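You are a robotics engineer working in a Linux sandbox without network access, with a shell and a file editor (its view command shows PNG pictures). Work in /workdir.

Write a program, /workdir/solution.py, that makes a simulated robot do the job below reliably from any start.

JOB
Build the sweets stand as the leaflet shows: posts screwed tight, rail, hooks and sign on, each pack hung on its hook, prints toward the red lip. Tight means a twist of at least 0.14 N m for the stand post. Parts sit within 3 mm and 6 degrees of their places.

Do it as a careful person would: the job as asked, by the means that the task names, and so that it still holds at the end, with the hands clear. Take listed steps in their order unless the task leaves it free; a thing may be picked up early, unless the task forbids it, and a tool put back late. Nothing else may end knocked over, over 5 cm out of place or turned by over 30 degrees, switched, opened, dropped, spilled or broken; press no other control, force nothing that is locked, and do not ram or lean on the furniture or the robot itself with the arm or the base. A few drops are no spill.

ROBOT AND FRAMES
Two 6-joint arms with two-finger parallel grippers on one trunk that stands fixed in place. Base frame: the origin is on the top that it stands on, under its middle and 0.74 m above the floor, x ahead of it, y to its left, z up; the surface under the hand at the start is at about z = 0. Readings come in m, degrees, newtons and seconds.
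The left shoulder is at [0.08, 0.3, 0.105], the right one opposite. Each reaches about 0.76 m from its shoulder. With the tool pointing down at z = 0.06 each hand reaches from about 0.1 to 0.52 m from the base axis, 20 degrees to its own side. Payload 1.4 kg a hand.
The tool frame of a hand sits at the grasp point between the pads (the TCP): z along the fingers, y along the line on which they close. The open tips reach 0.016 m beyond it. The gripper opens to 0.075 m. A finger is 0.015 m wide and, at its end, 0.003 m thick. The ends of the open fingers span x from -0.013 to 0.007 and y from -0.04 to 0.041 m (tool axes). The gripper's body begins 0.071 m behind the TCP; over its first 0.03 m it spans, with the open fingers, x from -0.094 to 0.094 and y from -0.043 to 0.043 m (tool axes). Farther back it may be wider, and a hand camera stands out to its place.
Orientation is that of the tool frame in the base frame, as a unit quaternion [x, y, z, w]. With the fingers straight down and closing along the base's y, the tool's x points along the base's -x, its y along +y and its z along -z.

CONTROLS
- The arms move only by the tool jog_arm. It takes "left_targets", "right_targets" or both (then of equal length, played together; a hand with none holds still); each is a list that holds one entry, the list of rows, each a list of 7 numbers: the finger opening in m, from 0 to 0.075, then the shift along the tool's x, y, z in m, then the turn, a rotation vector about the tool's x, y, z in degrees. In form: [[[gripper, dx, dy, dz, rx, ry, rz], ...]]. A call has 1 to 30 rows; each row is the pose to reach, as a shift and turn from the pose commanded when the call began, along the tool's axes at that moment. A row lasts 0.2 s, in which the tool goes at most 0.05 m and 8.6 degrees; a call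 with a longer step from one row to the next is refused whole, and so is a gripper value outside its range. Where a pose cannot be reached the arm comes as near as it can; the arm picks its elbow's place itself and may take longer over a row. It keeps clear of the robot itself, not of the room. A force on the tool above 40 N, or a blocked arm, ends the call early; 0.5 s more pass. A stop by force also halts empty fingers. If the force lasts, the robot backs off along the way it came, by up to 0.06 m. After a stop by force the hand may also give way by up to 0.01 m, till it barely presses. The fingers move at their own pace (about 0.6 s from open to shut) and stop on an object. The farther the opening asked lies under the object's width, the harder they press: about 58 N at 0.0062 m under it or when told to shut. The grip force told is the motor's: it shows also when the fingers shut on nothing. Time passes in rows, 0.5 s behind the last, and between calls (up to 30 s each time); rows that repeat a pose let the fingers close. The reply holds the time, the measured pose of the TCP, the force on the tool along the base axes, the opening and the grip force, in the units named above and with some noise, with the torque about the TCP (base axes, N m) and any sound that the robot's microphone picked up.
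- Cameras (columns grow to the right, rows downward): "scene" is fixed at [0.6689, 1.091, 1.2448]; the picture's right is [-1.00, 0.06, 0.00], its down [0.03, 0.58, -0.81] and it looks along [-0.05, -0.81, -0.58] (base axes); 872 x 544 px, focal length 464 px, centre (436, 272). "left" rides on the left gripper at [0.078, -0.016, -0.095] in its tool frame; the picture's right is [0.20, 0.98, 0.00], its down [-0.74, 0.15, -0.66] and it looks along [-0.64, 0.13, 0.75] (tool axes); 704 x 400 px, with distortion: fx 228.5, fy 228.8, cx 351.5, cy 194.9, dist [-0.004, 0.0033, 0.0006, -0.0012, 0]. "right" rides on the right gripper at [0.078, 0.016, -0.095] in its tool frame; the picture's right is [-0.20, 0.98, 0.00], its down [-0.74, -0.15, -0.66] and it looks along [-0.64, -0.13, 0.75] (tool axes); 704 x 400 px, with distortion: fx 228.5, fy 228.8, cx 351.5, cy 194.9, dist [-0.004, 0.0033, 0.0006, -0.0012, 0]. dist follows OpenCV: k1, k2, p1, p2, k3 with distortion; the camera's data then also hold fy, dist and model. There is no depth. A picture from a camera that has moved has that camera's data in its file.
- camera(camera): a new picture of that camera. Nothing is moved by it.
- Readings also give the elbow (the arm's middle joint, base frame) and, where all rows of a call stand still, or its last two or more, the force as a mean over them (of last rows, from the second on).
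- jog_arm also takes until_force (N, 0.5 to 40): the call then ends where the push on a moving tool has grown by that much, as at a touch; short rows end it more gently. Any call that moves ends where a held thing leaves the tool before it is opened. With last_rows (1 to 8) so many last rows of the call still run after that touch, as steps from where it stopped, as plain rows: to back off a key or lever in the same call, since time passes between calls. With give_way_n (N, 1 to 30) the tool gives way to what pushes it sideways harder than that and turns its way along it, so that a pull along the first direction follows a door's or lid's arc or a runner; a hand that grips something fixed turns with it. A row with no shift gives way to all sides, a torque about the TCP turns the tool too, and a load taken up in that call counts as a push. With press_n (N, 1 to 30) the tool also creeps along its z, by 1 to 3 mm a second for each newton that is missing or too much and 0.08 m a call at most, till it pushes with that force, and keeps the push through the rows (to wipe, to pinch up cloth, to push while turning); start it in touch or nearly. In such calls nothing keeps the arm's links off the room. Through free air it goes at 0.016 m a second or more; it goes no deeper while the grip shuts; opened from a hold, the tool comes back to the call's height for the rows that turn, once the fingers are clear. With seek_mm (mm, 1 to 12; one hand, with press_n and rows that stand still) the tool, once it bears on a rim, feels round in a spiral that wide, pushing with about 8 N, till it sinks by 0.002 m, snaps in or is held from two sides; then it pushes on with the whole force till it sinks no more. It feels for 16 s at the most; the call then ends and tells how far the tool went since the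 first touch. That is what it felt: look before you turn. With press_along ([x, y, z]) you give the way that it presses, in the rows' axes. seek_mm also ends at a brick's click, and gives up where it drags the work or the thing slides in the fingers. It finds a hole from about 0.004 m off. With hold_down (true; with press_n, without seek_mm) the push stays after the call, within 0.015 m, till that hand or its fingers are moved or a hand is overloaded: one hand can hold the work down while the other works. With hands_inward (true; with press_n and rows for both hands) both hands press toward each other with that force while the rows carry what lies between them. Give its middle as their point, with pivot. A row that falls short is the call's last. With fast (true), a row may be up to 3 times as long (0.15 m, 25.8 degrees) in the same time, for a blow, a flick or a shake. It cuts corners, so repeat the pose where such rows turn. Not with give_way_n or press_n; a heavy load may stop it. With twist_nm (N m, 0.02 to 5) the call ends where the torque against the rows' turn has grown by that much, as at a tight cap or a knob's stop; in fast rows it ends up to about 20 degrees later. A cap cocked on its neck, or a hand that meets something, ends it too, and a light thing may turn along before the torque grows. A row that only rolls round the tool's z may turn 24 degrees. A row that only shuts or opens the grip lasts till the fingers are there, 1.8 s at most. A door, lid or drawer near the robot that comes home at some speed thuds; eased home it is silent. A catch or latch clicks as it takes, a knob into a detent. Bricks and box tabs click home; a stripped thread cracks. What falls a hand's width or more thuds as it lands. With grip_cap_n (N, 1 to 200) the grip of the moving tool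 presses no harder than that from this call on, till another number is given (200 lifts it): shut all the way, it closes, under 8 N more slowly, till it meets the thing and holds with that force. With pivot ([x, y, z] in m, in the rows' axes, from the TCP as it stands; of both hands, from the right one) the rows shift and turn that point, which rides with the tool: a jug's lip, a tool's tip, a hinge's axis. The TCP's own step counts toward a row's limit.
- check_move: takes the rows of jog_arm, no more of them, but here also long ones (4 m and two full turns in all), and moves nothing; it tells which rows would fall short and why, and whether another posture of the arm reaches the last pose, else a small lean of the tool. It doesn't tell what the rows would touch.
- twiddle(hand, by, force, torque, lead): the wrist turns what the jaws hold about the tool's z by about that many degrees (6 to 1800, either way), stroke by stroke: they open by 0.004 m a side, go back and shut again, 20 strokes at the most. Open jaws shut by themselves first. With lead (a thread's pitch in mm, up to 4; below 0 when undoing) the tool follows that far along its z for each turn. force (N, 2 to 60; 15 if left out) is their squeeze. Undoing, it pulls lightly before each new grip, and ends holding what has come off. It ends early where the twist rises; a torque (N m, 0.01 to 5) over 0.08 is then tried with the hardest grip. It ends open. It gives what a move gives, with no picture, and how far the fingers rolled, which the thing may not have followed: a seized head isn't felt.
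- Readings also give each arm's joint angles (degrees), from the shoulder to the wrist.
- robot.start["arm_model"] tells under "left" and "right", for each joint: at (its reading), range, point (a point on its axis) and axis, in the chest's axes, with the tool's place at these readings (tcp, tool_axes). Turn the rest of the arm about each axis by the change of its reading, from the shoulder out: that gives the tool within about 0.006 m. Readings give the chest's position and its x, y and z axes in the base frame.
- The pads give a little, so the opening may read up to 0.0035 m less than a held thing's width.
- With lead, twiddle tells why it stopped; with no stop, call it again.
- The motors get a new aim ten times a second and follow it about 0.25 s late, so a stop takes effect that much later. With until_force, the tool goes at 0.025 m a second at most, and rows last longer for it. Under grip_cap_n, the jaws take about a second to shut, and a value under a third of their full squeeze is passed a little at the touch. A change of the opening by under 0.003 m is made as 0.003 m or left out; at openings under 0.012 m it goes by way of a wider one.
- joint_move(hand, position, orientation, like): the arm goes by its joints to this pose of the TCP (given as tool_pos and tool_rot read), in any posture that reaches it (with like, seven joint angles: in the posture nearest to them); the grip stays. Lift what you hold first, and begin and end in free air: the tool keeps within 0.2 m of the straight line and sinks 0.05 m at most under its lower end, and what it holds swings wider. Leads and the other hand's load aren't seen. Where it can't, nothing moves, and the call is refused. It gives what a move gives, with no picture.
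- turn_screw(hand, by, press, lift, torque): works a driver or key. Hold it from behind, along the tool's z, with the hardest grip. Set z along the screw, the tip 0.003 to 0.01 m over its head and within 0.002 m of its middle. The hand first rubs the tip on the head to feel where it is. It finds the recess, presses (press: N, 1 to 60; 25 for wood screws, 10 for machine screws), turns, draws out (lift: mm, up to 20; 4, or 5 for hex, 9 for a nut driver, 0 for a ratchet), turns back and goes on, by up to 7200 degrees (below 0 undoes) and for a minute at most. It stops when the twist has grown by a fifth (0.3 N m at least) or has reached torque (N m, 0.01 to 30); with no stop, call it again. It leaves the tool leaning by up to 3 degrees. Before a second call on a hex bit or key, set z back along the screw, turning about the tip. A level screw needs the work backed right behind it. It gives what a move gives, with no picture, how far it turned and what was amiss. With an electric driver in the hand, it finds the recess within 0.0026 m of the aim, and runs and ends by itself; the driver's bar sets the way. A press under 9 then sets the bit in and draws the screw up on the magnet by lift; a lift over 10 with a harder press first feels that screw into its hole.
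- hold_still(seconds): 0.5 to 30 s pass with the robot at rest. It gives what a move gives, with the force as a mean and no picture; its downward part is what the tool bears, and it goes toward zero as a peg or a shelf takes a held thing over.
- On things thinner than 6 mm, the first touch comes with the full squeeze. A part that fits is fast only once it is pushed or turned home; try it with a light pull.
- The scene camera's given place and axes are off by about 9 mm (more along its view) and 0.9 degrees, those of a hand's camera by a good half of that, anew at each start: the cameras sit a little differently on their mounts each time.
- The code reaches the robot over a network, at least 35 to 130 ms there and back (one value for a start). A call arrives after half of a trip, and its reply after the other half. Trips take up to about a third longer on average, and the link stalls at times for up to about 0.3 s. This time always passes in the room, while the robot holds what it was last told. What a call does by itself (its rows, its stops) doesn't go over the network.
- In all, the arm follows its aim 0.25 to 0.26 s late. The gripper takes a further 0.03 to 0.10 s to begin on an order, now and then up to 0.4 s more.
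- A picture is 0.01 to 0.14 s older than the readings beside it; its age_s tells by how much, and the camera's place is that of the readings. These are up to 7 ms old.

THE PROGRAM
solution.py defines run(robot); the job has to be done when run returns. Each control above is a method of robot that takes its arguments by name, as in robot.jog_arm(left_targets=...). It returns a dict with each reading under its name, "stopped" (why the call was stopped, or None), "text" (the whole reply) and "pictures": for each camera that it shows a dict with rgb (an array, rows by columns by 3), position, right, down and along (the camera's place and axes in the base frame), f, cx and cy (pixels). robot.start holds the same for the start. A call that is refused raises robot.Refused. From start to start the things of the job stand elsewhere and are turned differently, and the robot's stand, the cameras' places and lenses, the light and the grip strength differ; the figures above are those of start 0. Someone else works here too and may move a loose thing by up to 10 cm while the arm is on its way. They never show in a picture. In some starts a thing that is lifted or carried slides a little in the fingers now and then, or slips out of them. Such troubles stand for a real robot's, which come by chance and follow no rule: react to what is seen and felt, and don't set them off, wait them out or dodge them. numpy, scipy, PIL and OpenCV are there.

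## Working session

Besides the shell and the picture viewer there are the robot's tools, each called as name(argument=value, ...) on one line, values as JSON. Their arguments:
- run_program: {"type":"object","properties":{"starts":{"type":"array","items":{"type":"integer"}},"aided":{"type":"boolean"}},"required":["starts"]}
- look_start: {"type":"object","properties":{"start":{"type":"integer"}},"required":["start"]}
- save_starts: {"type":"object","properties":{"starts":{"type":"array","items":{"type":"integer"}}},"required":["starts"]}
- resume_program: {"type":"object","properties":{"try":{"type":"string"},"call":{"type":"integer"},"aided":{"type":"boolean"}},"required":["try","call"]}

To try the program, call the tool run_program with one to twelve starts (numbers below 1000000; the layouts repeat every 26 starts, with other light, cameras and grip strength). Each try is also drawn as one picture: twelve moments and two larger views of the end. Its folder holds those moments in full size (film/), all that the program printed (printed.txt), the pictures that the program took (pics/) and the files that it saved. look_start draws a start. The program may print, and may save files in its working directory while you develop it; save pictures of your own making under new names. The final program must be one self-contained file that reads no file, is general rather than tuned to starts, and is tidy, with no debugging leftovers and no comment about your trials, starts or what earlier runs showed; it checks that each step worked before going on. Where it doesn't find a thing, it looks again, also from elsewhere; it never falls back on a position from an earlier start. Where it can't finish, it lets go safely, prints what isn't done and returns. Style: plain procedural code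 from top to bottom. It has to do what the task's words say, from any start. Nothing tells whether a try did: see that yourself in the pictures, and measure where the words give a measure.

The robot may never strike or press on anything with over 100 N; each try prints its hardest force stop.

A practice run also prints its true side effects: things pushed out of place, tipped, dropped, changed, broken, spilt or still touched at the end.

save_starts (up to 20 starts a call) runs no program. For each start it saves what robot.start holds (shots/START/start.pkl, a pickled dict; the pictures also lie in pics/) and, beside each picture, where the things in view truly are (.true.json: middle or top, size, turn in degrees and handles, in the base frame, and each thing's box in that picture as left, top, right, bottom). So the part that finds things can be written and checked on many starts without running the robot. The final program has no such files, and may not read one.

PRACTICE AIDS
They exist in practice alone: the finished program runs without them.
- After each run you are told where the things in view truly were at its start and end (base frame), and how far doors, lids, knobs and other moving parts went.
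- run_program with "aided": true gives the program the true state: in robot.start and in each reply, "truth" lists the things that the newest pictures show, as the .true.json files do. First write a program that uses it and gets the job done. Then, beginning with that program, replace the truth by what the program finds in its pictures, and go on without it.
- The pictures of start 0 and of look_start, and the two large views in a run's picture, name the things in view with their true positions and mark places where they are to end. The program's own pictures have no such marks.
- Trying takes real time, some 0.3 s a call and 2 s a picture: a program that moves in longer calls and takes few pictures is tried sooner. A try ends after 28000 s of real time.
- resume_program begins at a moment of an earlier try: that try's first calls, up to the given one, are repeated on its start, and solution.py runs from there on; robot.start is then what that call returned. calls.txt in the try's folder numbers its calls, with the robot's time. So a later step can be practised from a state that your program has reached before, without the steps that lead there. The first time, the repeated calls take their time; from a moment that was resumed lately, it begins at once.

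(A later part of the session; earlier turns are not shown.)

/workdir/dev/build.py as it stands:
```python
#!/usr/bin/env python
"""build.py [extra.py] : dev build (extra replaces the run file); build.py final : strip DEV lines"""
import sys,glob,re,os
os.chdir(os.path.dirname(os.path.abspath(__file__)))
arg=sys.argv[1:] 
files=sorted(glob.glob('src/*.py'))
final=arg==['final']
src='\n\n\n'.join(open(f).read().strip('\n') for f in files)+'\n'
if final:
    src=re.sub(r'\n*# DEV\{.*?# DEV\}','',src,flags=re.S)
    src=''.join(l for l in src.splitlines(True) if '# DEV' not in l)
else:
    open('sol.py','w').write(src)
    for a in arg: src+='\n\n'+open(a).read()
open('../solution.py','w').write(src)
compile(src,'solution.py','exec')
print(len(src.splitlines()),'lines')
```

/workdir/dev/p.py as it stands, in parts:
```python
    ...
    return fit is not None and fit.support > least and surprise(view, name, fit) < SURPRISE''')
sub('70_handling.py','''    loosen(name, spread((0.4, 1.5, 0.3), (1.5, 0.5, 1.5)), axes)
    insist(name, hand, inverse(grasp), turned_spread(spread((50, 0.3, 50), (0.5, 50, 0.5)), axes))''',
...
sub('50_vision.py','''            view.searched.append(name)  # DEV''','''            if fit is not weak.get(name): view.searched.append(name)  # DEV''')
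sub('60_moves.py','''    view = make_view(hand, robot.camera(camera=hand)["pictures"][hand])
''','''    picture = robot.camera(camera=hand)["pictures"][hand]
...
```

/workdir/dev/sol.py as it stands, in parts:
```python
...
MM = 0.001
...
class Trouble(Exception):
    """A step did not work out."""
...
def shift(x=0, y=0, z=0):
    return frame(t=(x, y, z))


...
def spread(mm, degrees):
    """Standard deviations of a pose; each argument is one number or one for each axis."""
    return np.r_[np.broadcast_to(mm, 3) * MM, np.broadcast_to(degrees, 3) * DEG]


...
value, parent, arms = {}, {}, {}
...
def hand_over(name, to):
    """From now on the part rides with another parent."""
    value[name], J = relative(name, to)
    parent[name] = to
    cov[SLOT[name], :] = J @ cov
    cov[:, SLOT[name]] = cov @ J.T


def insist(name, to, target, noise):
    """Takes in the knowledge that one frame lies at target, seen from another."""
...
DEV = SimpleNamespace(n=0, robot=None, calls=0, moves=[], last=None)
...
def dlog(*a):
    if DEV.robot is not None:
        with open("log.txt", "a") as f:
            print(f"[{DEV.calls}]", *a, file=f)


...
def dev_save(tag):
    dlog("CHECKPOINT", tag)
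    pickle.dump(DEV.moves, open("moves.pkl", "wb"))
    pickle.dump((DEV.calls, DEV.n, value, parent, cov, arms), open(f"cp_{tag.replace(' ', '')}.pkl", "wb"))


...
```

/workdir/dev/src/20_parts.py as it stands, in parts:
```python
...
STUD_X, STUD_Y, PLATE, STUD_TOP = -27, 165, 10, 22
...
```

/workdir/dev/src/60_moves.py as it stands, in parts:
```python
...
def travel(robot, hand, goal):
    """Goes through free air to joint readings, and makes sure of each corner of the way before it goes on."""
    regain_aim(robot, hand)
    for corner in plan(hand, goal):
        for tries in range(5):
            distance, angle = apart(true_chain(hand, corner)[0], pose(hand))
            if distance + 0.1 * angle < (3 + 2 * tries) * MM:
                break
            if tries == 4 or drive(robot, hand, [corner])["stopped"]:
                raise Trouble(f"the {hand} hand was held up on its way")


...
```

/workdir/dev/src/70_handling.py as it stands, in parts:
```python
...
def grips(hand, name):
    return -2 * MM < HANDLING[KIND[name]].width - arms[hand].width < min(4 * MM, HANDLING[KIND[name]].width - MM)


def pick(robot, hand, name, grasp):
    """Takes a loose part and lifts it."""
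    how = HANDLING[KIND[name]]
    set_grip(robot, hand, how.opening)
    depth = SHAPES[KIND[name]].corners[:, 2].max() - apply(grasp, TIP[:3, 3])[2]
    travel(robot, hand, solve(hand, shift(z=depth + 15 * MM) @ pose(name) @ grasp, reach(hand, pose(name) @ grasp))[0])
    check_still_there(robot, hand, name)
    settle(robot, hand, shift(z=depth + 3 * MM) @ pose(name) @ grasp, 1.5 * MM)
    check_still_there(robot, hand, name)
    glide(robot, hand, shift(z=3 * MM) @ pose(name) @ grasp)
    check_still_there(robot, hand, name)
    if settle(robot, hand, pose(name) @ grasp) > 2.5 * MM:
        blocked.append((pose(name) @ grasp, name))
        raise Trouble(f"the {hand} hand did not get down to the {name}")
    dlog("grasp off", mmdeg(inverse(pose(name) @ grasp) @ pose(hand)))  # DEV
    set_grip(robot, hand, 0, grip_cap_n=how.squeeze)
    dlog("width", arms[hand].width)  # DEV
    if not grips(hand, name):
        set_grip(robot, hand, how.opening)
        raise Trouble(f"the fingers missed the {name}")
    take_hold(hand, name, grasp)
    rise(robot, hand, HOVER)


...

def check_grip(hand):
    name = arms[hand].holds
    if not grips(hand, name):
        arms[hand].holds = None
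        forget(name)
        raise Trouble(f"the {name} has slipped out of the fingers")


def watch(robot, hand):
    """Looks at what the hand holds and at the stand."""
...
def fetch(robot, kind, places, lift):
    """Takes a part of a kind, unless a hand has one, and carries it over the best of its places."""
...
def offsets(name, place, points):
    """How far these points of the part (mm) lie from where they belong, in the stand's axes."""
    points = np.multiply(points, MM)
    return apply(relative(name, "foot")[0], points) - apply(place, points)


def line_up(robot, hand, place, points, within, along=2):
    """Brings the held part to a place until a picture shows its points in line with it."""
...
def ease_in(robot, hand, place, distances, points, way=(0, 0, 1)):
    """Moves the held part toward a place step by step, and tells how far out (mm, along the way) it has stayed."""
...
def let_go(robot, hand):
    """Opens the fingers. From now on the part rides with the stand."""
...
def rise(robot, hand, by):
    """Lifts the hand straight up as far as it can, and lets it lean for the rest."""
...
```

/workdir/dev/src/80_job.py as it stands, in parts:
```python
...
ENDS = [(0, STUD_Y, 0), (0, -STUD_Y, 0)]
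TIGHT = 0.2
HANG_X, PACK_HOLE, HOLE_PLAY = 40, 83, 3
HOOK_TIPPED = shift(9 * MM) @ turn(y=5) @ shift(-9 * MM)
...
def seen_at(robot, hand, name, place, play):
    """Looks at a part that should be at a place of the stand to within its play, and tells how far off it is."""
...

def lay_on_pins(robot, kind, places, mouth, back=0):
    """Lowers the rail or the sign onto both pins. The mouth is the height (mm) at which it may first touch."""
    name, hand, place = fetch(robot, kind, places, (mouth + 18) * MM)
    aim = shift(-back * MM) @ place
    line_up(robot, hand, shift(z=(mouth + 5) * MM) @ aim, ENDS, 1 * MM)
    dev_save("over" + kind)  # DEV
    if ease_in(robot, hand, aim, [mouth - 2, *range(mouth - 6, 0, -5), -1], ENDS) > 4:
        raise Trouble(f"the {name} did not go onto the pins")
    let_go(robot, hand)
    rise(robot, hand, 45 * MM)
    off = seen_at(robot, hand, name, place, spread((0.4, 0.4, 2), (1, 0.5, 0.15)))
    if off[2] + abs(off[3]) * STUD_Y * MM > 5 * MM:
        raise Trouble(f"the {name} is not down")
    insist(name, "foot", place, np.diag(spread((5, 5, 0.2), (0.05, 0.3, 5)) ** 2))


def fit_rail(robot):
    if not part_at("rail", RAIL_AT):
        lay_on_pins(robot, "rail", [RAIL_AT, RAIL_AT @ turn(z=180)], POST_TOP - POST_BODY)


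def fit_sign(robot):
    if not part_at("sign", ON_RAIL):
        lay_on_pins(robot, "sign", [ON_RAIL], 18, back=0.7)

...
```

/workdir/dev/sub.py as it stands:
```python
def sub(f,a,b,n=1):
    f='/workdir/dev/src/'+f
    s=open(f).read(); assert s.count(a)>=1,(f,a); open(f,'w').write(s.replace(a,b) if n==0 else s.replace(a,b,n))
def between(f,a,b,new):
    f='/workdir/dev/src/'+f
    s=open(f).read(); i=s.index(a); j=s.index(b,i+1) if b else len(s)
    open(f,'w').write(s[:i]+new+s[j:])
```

```bash
cd /workdir/runs; python - <<'E'
import re,glob,collections,numpy as np
for kind in ('sign','rail','post'):
  print(kind)
  for f in sorted(glob.glob('03[5689]*/log.txt')):
    L=open(f).read().splitlines()
    out=[];cur=None
    for l in L:
        if 'FETCH' in l: cur=l.split()[2]; head=l.split()[-1]
        m=re.match(r"\[\d+\] ease (\S+) (\[\[.*\]\])",l)
        if m and cur==kind and m.group(1) in (('7','2') if kind=='sign' else ('6','1') if kind=='rail' else ('4',)): out.append((head,eval(m.group(2))))
        if cur==kind and 'seek [' in l: out.append(l.split(']',1)[1])
        if cur==kind and 'SEEN' in l: out.append(l.split('SEEN')[1][:40])
    print(f[:11],*out)
E
```

```text
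sign
035_start4/ ('16', [[1.1, -0.2, 9.3], [1.3, -0.2, 8.3]]) ('16', [[-0.5, 0.7, 3.4], [0.1, 0.7, 3.0]])  sign (-0.1 0.0 -0.7 0.2 -0.4 -0.0) +- (
035_start5/ ('16', [[-0.3, -0.9, 7.4], [0.9, -0.9, 8.8]]) ('16', [[0.8, -0.9, 0.7], [0.6, -0.9, 2.0]])  sign (-0.2 0.0 -0.4 0.3 -0.2 -0.0) +- (
035_start6/ ('20', [[-0.2, -0.9, 8.5], [0.4, -0.9, 8.5]]) ('20', [[-0.1, 0.0, 4.1], [0.4, 0.0, 3.1]])  sign (-0.2 0.0 -1.3 0.3 -0.2 -0.1) +- (
035_start7/ ('16', [[0.1, 3.7, 11.5], [0.6, 3.7, 6.9]]) ('16', [[1.4, 3.1, 5.5], [1.2, 3.2, 1.3]])  sign (-0.1 -0.0 -0.6 0.0 -0.3 0.0) +- (
036_start10 ('20', [[1.0, 0.2, 5.8], [0.9, 0.2, 6.7]]) ('20', [[-0.7, 0.5, 1.2], [0.6, 0.5, 2.6]])  sign (-0.1 -0.0 -0.2 -0.1 0.4 0.0) +- (
036_start11 ('20', [[0.6, 0.6, 8.0], [0.6, 0.6, 7.6]]) ('20', [[-0.1, 0.8, 1.3], [0.3, 0.8, 0.8]])  sign (-0.3 0.0 -0.6 0.3 -0.4 0.1) +- (0
036_start12 ('16', [[-0.4, 0.4, 8.3], [-0.2, 0.4, 8.3]]) ('16', [[-0.5, 0.2, 3.0], [0.1, 0.2, 2.8]])  sign (-0.1 -0.0 -0.7 0.3 -0.1 -0.0) +- 
036_start13 ('23', [[1.2, -0.0, 9.2], [0.1, -0.0, 9.1]]) ('23', [[-1.2, 0.5, 3.2], [0.9, 0.5, 3.0]])  sign (-0.2 0.0 -1.1 0.4 -0.1 -0.1) +- (
036_start14 ('20', [[0.3, 0.5, 11.1], [0.5, 0.5, 9.2]]) ('20', [[0.2, -0.1, 2.9], [0.9, -0.1, 2.8]])  sign (-0.2 0.0 -1.0 0.3 -0.2 -0.0) +- (
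036_start15 ('20', [[0.1, -1.3, 6.5], [0.6, -1.3, 8.1]]) ('20', [[-1.1, -0.9, 0.9], [0.6, -0.9, 2.0]])  sign (-0.1 -0.0 -0.8 0.3 -0.4 -0.0) +- 
036_start8/ ('16', [[0.2, 0.7, 8.8], [-0.2, 0.7, 6.9]]) ('16', [[1.2, 0.3, 4.9], [0.7, 0.3, 3.4]])  sign (-0.1 0.0 -0.7 0.2 -0.2 0.0) +- (0
036_start9/ ('16', [[1.9, 1.0, 9.5], [0.7, 1.0, 7.8]]) ('16', [[-0.6, 1.6, 4.1], [0.2, 1.6, 2.9]])  sign (-0.1 0.0 -0.5 0.1 -0.1 -0.0) +- (
038_start16 ('16', [[0.6, 0.5, 9.0], [0.6, 0.5, 7.2]]) ('16', [[1.1, 0.6, 4.2], [0.7, 0.6, 2.9]])  sign (-0.0 -0.0 -1.0 0.1 -0.3 -0.1) +- 
039_start10 ('20', [[-0.1, -0.7, 10.5], [0.7, -0.7, 9.4]]) ('20', [[-0.8, -0.7, 4.8], [0.2, -0.7, 4.2]])  sign (-0.1 -0.0 -0.9 0.1 -0.1 -0.0) +- 
rail
035_start4/ ('10', [[0.1, 0.6, 7.3], [-0.0, 0.6, 6.5]]) ('10', [[-0.0, 0.6, 3.7], [-0.1, 0.6, 2.4]])  rail (0.3 0.0 0.3 0.1 0.1 -0.0) +- (0.3
035_start5/ ('10', [[1.3, -0.3, 9.0], [0.5, -0.3, 7.8]]) ('10', [[-0.4, -0.1, 2.3], [0.2, -0.1, 3.0]])  rail (0.4 -0.1 -0.6 0.2 0.2 -0.1) +- (0
035_start6/ ('10', [[0.5, 0.2, 6.3], [-0.1, 0.2, 6.0]]) ('10', [[-1.0, 0.6, 1.9], [-0.2, 0.6, 1.6]])  rail (-0.0 0.0 0.2 0.1 -0.0 0.1) +- (0.
035_start7/ ('10', [[0.8, -0.2, 6.6], [0.1, -0.2, 7.9]]) ('10', [[0.1, 0.5, 0.8], [-1.0, 0.5, 1.5]])  rail (-0.2 0.0 0.1 -0.0 -0.1 0.1) +- (0
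036_start10 ('10', [[1.1, -0.2, 6.7], [0.5, -0.2, 6.8]]) ('10', [[-0.2, 0.5, 1.4], [0.1, 0.5, 1.5]])  rail (0.3 0.0 0.9 -0.1 0.1 -0.0) +- (0.
036_start11 ('10', [[-0.3, -0.1, 5.4], [1.0, -0.1, 5.0]]) ('10', [[-0.3, 1.1, 1.2], [-0.9, 1.1, 1.7]])  rail (0.0 -0.0 0.1 -0.2 -0.0 -0.0) +- (
036_start12 ('10', [[-1.1, -0.4, 5.9], [-0.4, -0.4, 6.0]]) ('10', [[-0.7, 0.5, 1.4], [-0.1, 0.5, 0.5]])  rail (0.3 -0.0 -0.1 0.1 0.1 -0.0) +- (0
036_start13 ('16', [[0.2, 0.4, 4.1], [-0.3, 0.4, 4.7]]) ('16', [[0.2, 0.1, 0.3], [0.5, 0.1, 1.3]])  rail (-0.0 -0.0 0.3 -0.1 -0.0 0.0) +- (
036_start14 ('16', [[-0.2, 0.0, 6.5], [0.2, 0.0, 7.1]]) ('16', [[-0.4, 0.1, 1.6], [0.1, 0.1, 2.2]])  rail (0.2 -0.0 0.1 0.0 0.1 0.0) +- (0.3
036_start15 ('10', [[-0.1, 1.6, 5.8], [-0.7, 1.5, 7.4]]) ('10', [[0.2, 0.1, 0.9], [0.5, 0.1, 1.5]])  rail (-0.0 -0.1 1.4 0.3 0.0 0.0) +- (0.
036_start8/ ('10', [[-0.6, 0.7, 6.3], [0.2, 0.7, 7.0]]) ('10', [[-0.6, -0.1, 1.2], [-0.6, -0.1, 3.4]])  rail (-0.0 0.1 -0.6 -0.1 -0.0 -0.0) +- 
036_start9/ ('10', [[-1.0, 0.7, 7.1], [-1.1, 0.7, 7.5]]) ('10', [[0.8, -0.4, 2.4], [0.8, -0.4, 1.9]])  rail (-0.1 0.1 -0.4 -0.2 -0.1 0.1) +- (
038_start16 ('10', [[-0.1, -0.2, 6.9], [0.2, -0.2, 5.3]]) ('10', [[-0.3, 0.4, 0.3], [-0.3, 0.4, 1.1]])  rail (0.3 -0.0 0.1 0.1 0.2 -0.1) +- (0.
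039_start10
post
035_start4/ ('0', [[-0.2, -0.2, 3.4]]) ('0', [[-0.1, 0.1, 4.5]])
035_start5/ ('0', [[0.8, 0.3, 5.2]]) ('0', [[0.9, 0.2, 5.5]])
035_start6/ ('0', [[0.7, -0.3, 5.9]]) ('0', [[0.5, 0.3, 5.2]])
035_start7/ ('0', [[0.0, -0.2, 3.4]]) ('0', [[0.2, 0.1, 3.4]])
036_start10 ('0', [[0.3, -0.2, 4.4]]) ('0', [[0.2, -0.7, 3.4]])
036_start11 ('0', [[0.5, -0.7, 5.9]]) ('0', [[0.1, 0.2, 3.9]])
036_start12 ('0', [[0.3, -0.7, 3.8]]) ('0', [[0.4, 0.0, 3.7]])
036_start13 ('0', [[0.1, 0.2, 3.2]]) ('0', [[0.2, 0.1, 4.0]])
036_start14 ('0', [[-0.3, -0.2, 4.5]]) ('0', [[0.4, -0.1, 3.4]])
036_start15 ('0', [[-0.3, 0.1, 3.3]]) ('0', [[0.5, 0.9, 4.8]])
036_start8/ ('0', [[0.1, 0.6, 5.2]]) ('0', [[-0.2, 0.5, 3.4]])
036_start9/ ('0', [[-0.7, 0.5, 3.5]]) ('0', [[0.0, 0.1, 3.7]])
038_start16 ('0', [[0.4, -0.8, 6.3]]) ('0', [[-0.9, -0.4, 3.0]])
039_start10
```

```bash
cd /workdir/runs/037_start16; ls | head; ls pics | grep png | tr '\n' ' ' | cut -c1-2500; echo; sed -n 395,450p calls.txt | cut -c1-150
```

```text
calls.txt
film
film.png
pics
printed.txt
solution.py
000_left.png 000_right.png 000_scene.png 007_left.png 010_left.png 012_left.png 015_left.png 017_left.png 020_left.png 024_right.png 026_right.png 029_right.png 031_right.png 033_right.png 036_right.png 042_left.png 045_left.png 047_left.png 053_left.png 058_left.png 060_left.png 069_right.png 074_left.png 081_left.png 088_left.png 095_left.png 102_left.png 108_left.png 115_left.png 121_left.png 128_left.png 142_right.png 147_right.png 149_right.png 157_right.png 161_right.png 163_right.png 172_left.png 176_right.png 183_right.png 189_right.png 195_right.png 201_right.png 206_right.png 212_right.png 218_right.png 225_right.png 238_right.png 241_right.png 243_right.png 248_right.png 252_right.png 255_right.png 267_right.png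 274_left.png 276_left.png 278_left.png 286_left.png 290_left.png 292_left.png 301_left.png 306_left.png 310_left.png 312_left.png 318_left.png 322_left.png 325_left.png 334_left.png 339_left.png 342_left.png 344_left.png 348_left.png 352_left.png 355_left.png 358_left.png 365_left.png 370_left.png 372_left.png 374_left.png 379_left.png 384_left.png 387_left.png 394_left.png 402_right.png 404_right.png 406_right.png 414_right.png 420_right.png 426_right.png 429_right.png 436_right.png 437_right.png 439_right.png 443_right.png 449_right.png 451_right.png 457_right.png 459_right.png 468_right.png 474_right.png 476_right.png 478_right.png 482_right.png 487_right.png 489_right.png 493_right.png 499_right.png 503_right.png 505_right.png 511_right.png 514_right.png 520_right.png 523_right.png 525_right.png 534_right.png 540_right.png 542_right.png 545_right.png 547_right.png 551_right.png 554_right.png 559_right.png 561_right.png 563_right.png 569_right.png 573_right.png 575_right.png 577_right.png 579_right.png 583_right.png 586_right.png 589_right.png 594_right.png 597_right.png 599_right.png 606_right.png 612_right.png 614_right.png 619_right.png 621_right.png 625_right.png 628_right.png 

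395 663.5 s camera
396 664.9 s jog_arm
397 666.1 s jog_arm
398 667.3 s jog_arm
399 668.7 s jog_arm
400 670.2 s jog_arm
401 670.3 s camera
402 671.5 s jog_arm
403 671.6 s camera
404 673.1 s jog_arm
405 674.2 s jog_arm
406 675.2 s jog_arm
407 676.2 s jog_arm
408 677.1 s jog_arm
409 677.2 s camera
410 678.5 s jog_arm
411 678.5 s camera
412 679.9 s jog_arm
413 681.1 s jog_arm
414 682.2 s jog_arm
415 683.4 s jog_arm
416 684.6 s jog_arm
417 685.8 s jog_arm
418 688.5 s jog_arm
419 688.6 s camera
420 690.4 s jog_arm
421 692.6 s jog_arm
422 695.4 s jog_arm
423 696.4 s jog_arm
424 698.1 s jog_arm
425 698.2 s camera
426 699.7 s jog_arm
427 699.7 s camera
428 701.2 s jog_arm
429 701.3 s camera
430 702.5 s jog_arm
431 704.3 s jog_arm
432 705.9 s jog_arm
433 706.0 s camera
434 710.1 s jog_arm
435 713.5 s jog_arm
436 714.4 s jog_arm
437 716.6 s jog_arm
438 716.6 s camera
439 718.0 s jog_arm
440 718.1 s camera
441 719.3 s jog_arm
442 720.3 s jog_arm
443 721.3 s jog_arm
444 721.4 s camera
445 722.6 s jog_arm
446 723.5 s jog_arm
447 724.5 s jog_arm
448 725.5 s jog_arm
449 725.6 s camera
450 726.9 s jog_arm
```

```bash
cd /workdir/dev; python - <<'E'
import pickle,glob,numpy as np,collections
R=collections.defaultdict(list)
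for run in sorted(glob.glob('../runs/03[5689]*')):
    last={}
    for f in sorted(glob.glob(run+'/s*.pkl'))[-45:]:
        t=pickle.load(open(f,'rb'))[-1] or []
        for x in t:
            last[x['name'] if 'display' not in x['name'] else 'hook%d'%round(x['centre'][1]*25)]=x
    print(run[-11:],[(k[:5],[round(c*1000) for c in v['centre']],v.get('tilt')) for k,v in last.items() if (('pack' in k and v['centre'][2]>0.09) or 'foot' in k)])
E
ls ../start0 ../start0/pics ../shots | head -30
```

```text
/035_start4 []
/035_start5 []
/035_start6 []
/035_start7 []
036_start10 [('haw f', [240, -151, 101], 1), ('mint ', [239, -73, 102], 0), ('ginge', [241, 4, 102], 1), ('plum ', [239, 82, 102], 1), ('stand', [224, -35, 19], 0)]
036_start11 [('haw f', [239, -154, 101], 1), ('mint ', [238, -75, 102], 1), ('ginge', [240, 2, 102], 2), ('plum ', [238, 82, 101], 2), ('stand', [224, -35, 19], 0)]
036_start12 [('haw f', [239, -152, 101], 1), ('mint ', [239, -74, 101], 1), ('ginge', [238, 4, 102], 1), ('stand', [224, -35, 19], 0), ('plum ', [239, 82, 101], 1)]
036_start13 [('haw f', [238, -152, 101], 1), ('mint ', [239, -74, 102], 1), ('ginge', [239, 4, 102], 1), ('plum ', [239, 82, 102], 1), ('stand', [224, -35, 19], 0)]
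036_start14 [('haw f', [239, -152, 102], 0), ('mint ', [238, -74, 101], 1), ('ginge', [239, 4, 102], 0), ('plum ', [239, 81, 102], 1), ('stand', [224, -35, 19], 0)]
036_start15 [('haw f', [240, -153, 102], 1), ('mint ', [237, -75, 102], 1), ('ginge', [237, 4, 101], 1), ('plum ', [239, 81, 102], 1), ('stand', [224, -34, 19], 0)]
/036_start8 [('haw f', [239, -153, 101], 1), ('mint ', [239, -73, 101], 2), ('ginge', [240, 5, 102], 1), ('plum ', [239, 82, 102], 1), ('stand', [224, -34, 19], 0)]
/036_start9 [('haw f', [239, -153, 101], 1), ('mint ', [239, -75, 101], 1), ('ginge', [239, 3, 102], 0), ('plum ', [238, 81, 102], 1), ('stand', [224, -35, 19], 0)]
038_start16 [('haw f', [237, -152, 101], 0), ('mint ', [238, -73, 101], 0), ('ginge', [239, 5, 102], 0), ('stand', [224, -35, 19], 0), ('plum ', [239, 82, 102], 1)]
039_start10 [('mint ', [239, -74, 101], 1), ('ginge', [239, 4, 102], 0), ('plum ', [240, 82, 102], 1), ('stand', [224, -35, 19], 0)]
../shots:
0
1
10
100
1000
11
12
123456
13
14
15
16
17
18
19
2
20
21
22
23
24
25
26
27
28
3
4
5
5003
```

View /workdir/runs/036_start12/film.png

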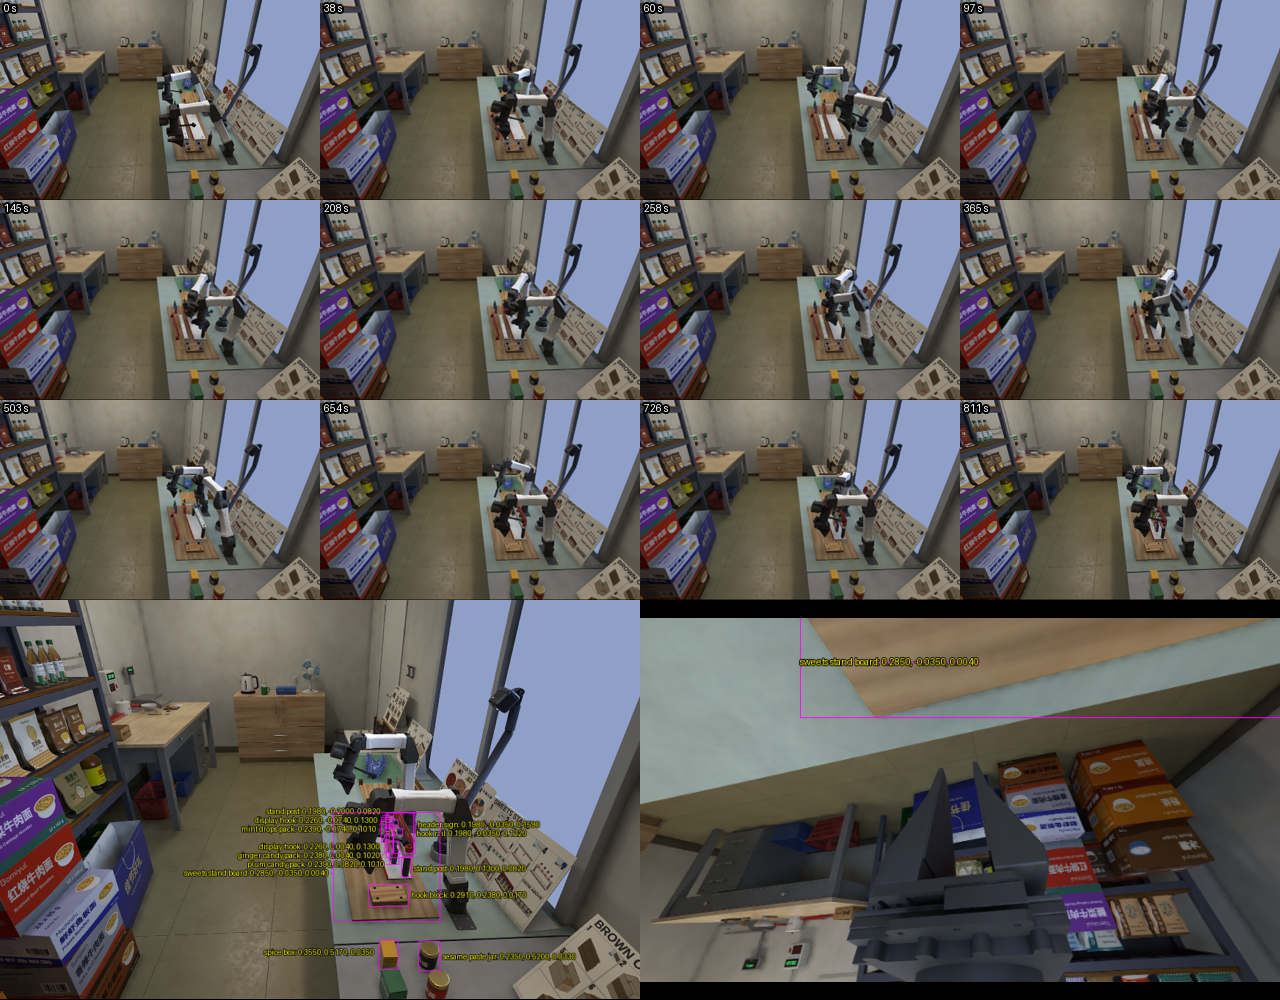

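```bash
cd /workdir; python - <<'E'
import json,glob,cv2,numpy as np
rows=[]
for d in sorted(glob.glob('shots/*'),key=lambda s:int(s.split('/')[1])):
    for f in glob.glob(d+'/pics/*scene.true.json'):
        T=json.load(open(f)); T=T if isinstance(T,list) else T.get('things',T)
        for t in T:
            if 'leaf' in t['name']: rows.append((d,t))
print(len(rows)); 
for r in rows[:40]: print(r[0],{k:v for k,v in r[1].items()})
E
```

```text
0
```

```bash
cd /workdir; ls shots/4 shots/4/pics; python -c "
import json;T=json.load(open('shots/4/pics/000_scene.true.json'));print(str(T)[:1500])"; cat shots/4/pics/000_scene.json; grep -il leaf dev/*.py
```

```text
shots/4:
pics
start.pkl

shots/4/pics:
000_left.json
000_left.png
000_left.true.json
000_right.json
000_right.png
000_right.true.json
000_scene.json
000_scene.png
000_scene.true.json
{'time_s': 0.0, 'things': [{'name': 'hook rail', 'centre': [0.325, -0.034, 0.016], 'size': [0.36, 0.03, 0.016], 'yaw': 89.0, 'tilt': 0, 'foot_top_z': [0.008, 0.024], 'box': [372, 250, 438, 355]}, {'name': 'header sign', 'centre': [0.4, -0.034, 0.037], 'size': [0.356, 0.026, 0.058], 'yaw': 91.0, 'tilt': 0, 'foot_top_z': [0.008, 0.066], 'box': [346, 253, 408, 345]}, {'name': 'display hook', 'centre': [0.362, 0.211, 0.028], 'size': [0.018, 0.072, 0.033], 'yaw': 90.0, 'tilt': 0, 'foot_top_z': [0.011, 0.044], 'box': [445, 372, 456, 383]}, {'name': 'haw flakes pack', 'centre': [0.27, -0.279, 0.056], 'size': [0.05, 0.02, 0.095], 'yaw': 94.0, 'tilt': 0, 'foot_top_z': [0.008, 0.103], 'box': [374, 203, 391, 239]}, {'name': 'display hook', 'centre': [0.362, 0.266, 0.028], 'size': [0.018, 0.072, 0.033], 'yaw': 90.0, 'tilt': 0, 'foot_top_z': [0.011, 0.044], 'box': [456, 390, 468, 402]}, {'name': 'mint drops pack', 'centre': [0.355, -0.369, 0.056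], 'size': [0.05, 0.02, 0.095], 'yaw': 87.0, 'tilt': 0, 'foot_top_z': [0.008, 0.103], 'box': [333, 192, 348, 229]}, {'name': 'display hook', 'centre': [0.277, 0.211, 0.028], 'size': [0.018, 0.072, 0.033], 'yaw': 90.0, 'tilt': 0, 'foot_top_z': [0.011, 0.044], 'box': [460, 355, 488, 372]}, {'name': 'ginger candy pack', 'centre': [0.27, -0.369, 0.056], 'size': [0.05, 0.02, 0.095], 'yaw': 92.0, 'tilt': 0, 'foot_top_z': [0.008, 0.103], 'box': [360, 185, 376, 217]}, {'name': 'display hook', 'centre': [0.277, 0.266, 0.028], 'size': [0.018, 0.072, 0.033], 
{"position": [0.7251, 0.9242, 1.5981], "right": [-0.8746, 0.4848, 0.0], "down": [0.3943, 0.7115, -0.5817], "along": [-0.282, -0.5088, -0.8134], "f": 747.3, "cx": 436.0, "cy": 272.0, "age_s": 0.086}dev/sol.py
```

```bash
cd /workdir; python - <<'E'
import json,glob,cv2,numpy as np
tiles=[]
for d in sorted(glob.glob('shots/*'),key=lambda s:int(s.split('/')[1])):
    c=json.load(open(d+'/pics/000_scene.json')); im=cv2.imread(d+'/pics/000_scene.png')
    R=np.array([c['right'],c['down'],c['along']]); p=np.array(c['position'])
    def pr(X):
        q=(X-p)@R.T; return q[...,:2]/q[...,2:]*c['f']+(c['cx'],c['cy']),q[...,2]
    u,v=np.meshgrid(np.linspace(-0.12,0.5,300),np.linspace(0.33,-0.03,180))
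    X=np.stack([-0.10-v*0.45,u,v*0.89],-1)
    px,z=pr(X)
    t=cv2.remap(im,px.astype(np.float32),None,cv2.INTER_CUBIC)
    if z.min()<0.05: t[:]=0
    cv2.putText(t,d[6:],(3,14),0,0.5,(0,255,255),1)
    if (t.sum(2)>0).mean()>0.4: tiles.append(t)
print(len(tiles))
while len(tiles)%5: tiles.append(tiles[0]*0)
cv2.imwrite('v/a.png',np.vstack([np.hstack(tiles[i:i+5]) for i in range(0,len(tiles),5)]))
E
```

```text
32
```

View /workdir/v/a.png

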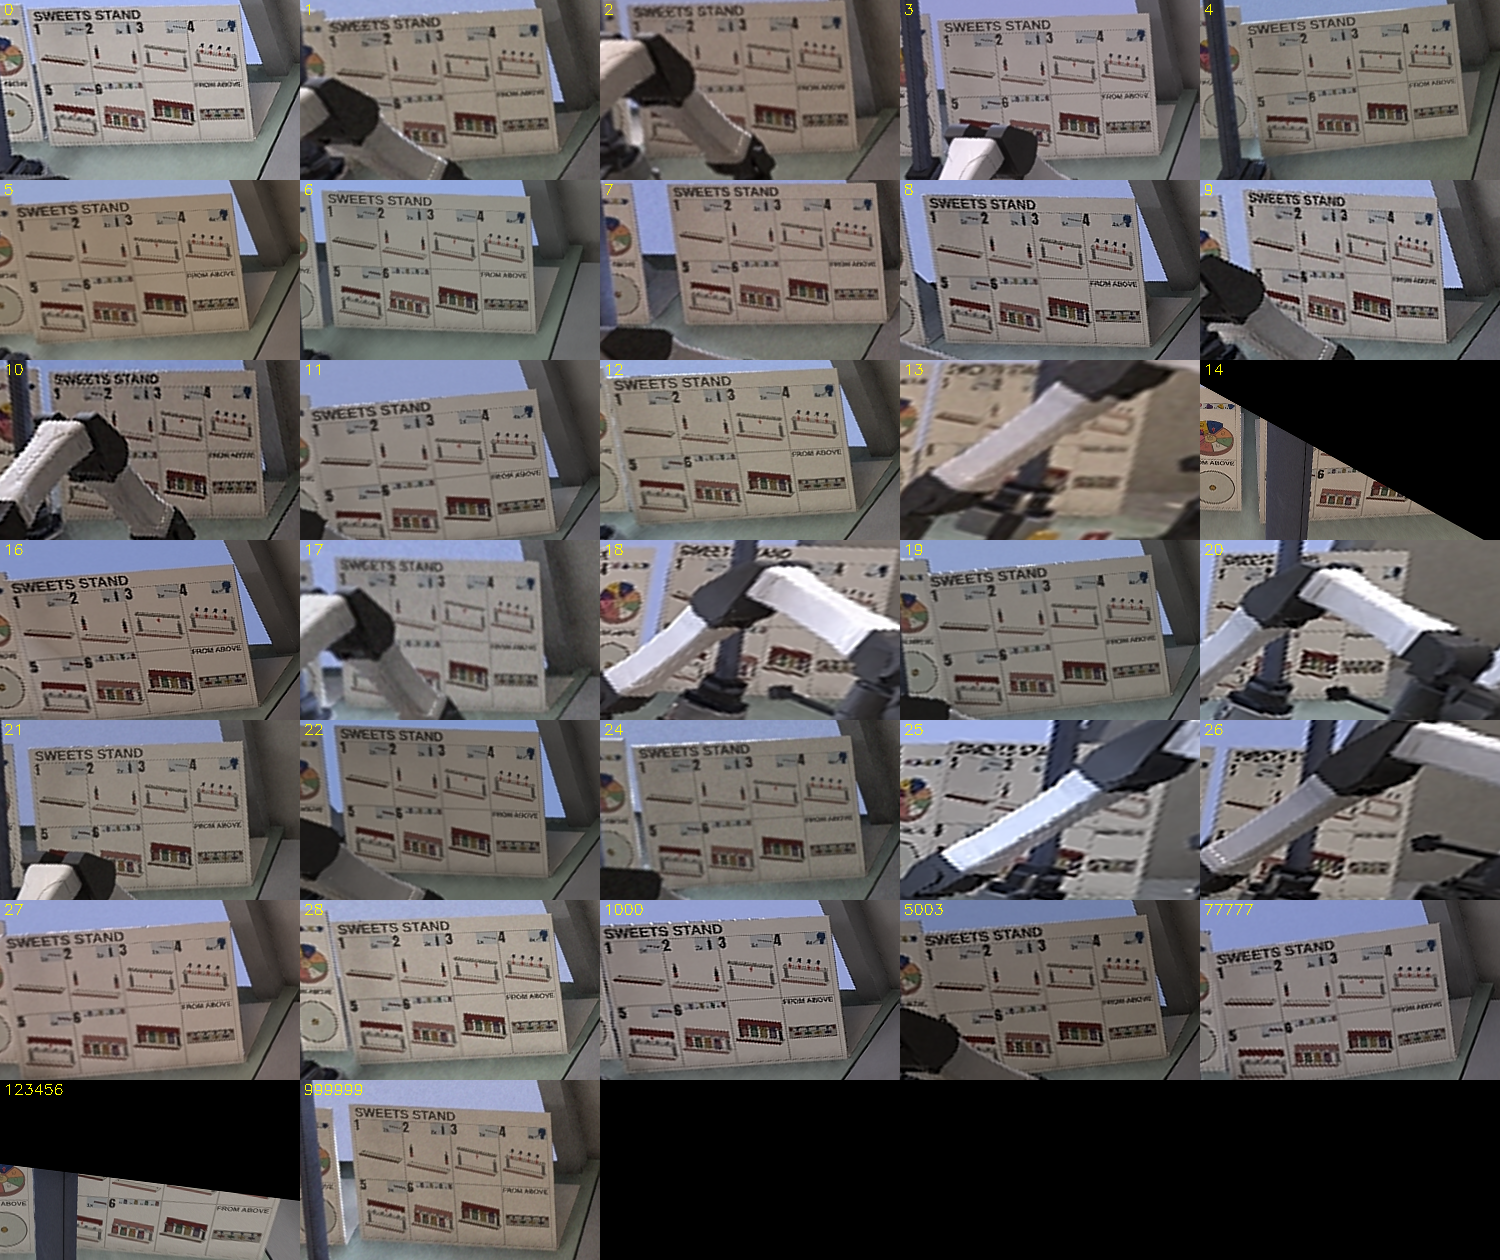

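```bash
cd /workdir; python - <<'E'
import json,glob,cv2,numpy as np
tiles=[];ref=None
for d in sorted(glob.glob('shots/*'),key=lambda s:int(s.split('/')[1])):
    c=json.load(open(d+'/pics/000_scene.json')); im=cv2.imread(d+'/pics/000_scene.png')
    R=np.array([c['right'],c['down'],c['along']]); p=np.array(c['position'])
    u,v=np.meshgrid(np.linspace(-0.12,0.5,1200),np.linspace(0.33,-0.03,720))
    q=(np.stack([-0.10-v*0.45,u,v*0.89],-1)-p)@R.T; px=q[...,:2]/q[...,2:]*c['f']+(c['cx'],c['cy'])
    if q[...,2].min()<0.05: continue
    t=cv2.remap(im,px.astype(np.float32),None,cv2.INTER_CUBIC)
    g=cv2.GaussianBlur(cv2.cvtColor(t,cv2.COLOR_BGR2GRAY),(0,0),4)
    if ref is None: ref=g[370:520,590:800]
    m=cv2.matchTemplate(g,ref,cv2.TM_CCOEFF_NORMED); y,x=np.unravel_index(m.argmax(),m.shape)
    if m.max()<0.7: continue
    t=t[y:y+150,x:x+210].astype(np.float32); t=t/np.percentile(t.reshape(-1,3),85,axis=0)
    g=t.mean(2,keepdims=True); t=((g+2.5*(t-g)).clip(0,1)**0.7*255).astype(np.uint8).copy()
    cv2.putText(t,d[6:],(3,14),0,0.5,(0,0,0),1); tiles.append(t)
print(len(tiles))
while len(tiles)%6: tiles.append(tiles[0]*0)
cv2.imwrite('v/a.png',np.vstack([np.hstack(tiles[i:i+6]) for i in range(0,len(tiles),6)]))
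E
```

```text
29
```

View /workdir/v/a.png

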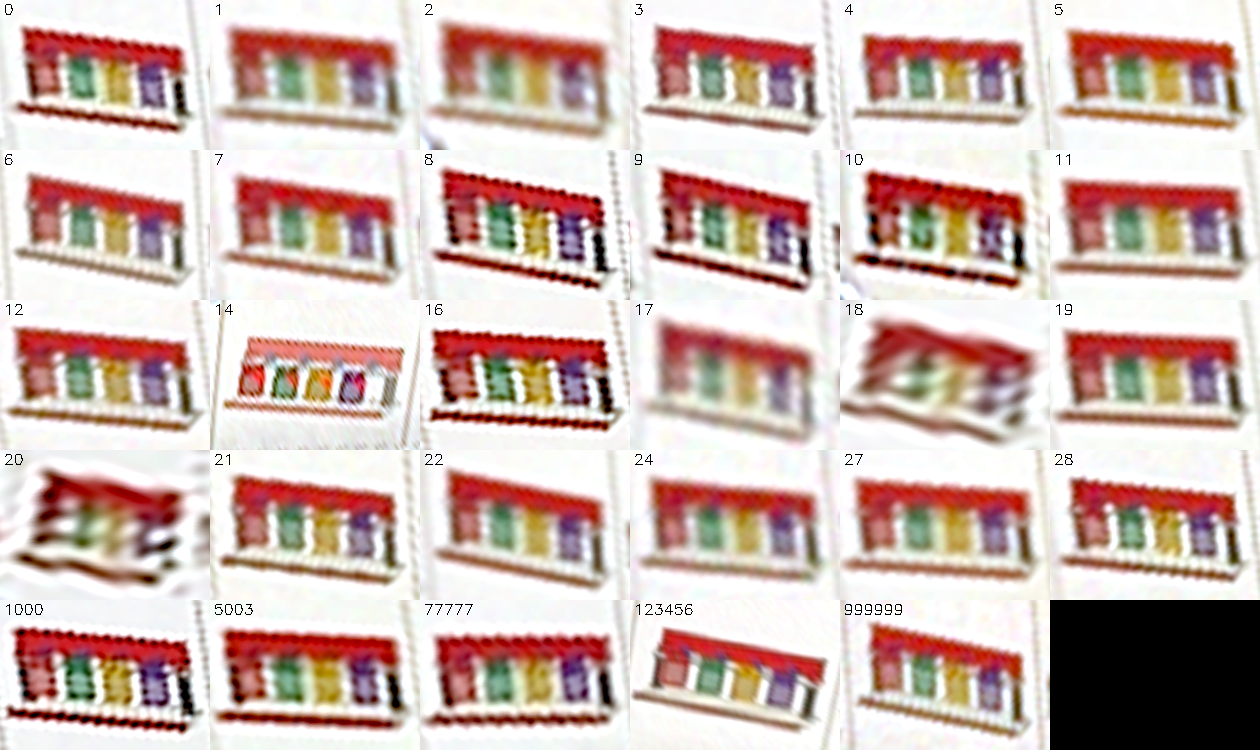

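```bash
cd /workdir/dev; python - <<'E'
from sub import *
sub('80_job.py','HANG_X, PACK_HOLE, HOLE_PLAY = 40, 83, 3','HANG_X, PACK_HOLE, HOLE_PLAY = 38.7, 83, 3')
sub('60_moves.py','''                raise Trouble(f"the {hand} hand was held up on its way")''','''                check_grip(hand)
                raise Trouble(f"the {hand} hand was held up on its way")''')
sub('70_handling.py','''    if not grips(hand, name):
        arms[hand].holds = None''','''    if name and not grips(hand, name):
        arms[hand].holds = None''')
between('80_job.py','def lay_on_pins','def fit_rail','''def lay_on_pins(robot, kind, places, mouth, back=0):
    """Lowers the rail or the sign onto both pins. The mouth is the height (mm) at which it may first touch."""
    name, hand, place = fetch(robot, kind, places, (mouth + 18) * MM)
    for aside in (0, 2.5, -2.5):
        aim = shift(-back * MM, aside * MM) @ place
        line_up(robot, hand, shift(z=(mouth + 5) * MM) @ aim, ENDS, 1 * MM)
        dev_save("over" + kind)  # DEV
        ease_in(robot, hand, aim, [mouth - 2, *range(mouth - 6, 0, -5), -1], ENDS)
        watch(robot, hand)
        dlog("DOWN", (offsets(name, place, ENDS) / MM).round(1).tolist())  # DEV
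        if offsets(name, place, ENDS)[:, 2].max() < 8 * MM:
            break
    else:
        raise Trouble(f"the {name} did not go onto the pins")
    let_go(robot, hand)
    rise(robot, hand, 45 * MM)
    off = seen_at(robot, hand, name, place, spread((0.4, 0.4, 2), (1, 0.5, 0.15)))
    if off[2] + abs(off[3]) * STUD_Y * MM > 5 * MM:
        hand_over(name, None)
        raise Trouble(f"the {name} is not down")
    insist(name, "foot", place, np.diag(spread((5, 5, 0.2), (0.05, 0.3, 5)) ** 2))


''')
E
./build.py
```

```text
1676 lines
```

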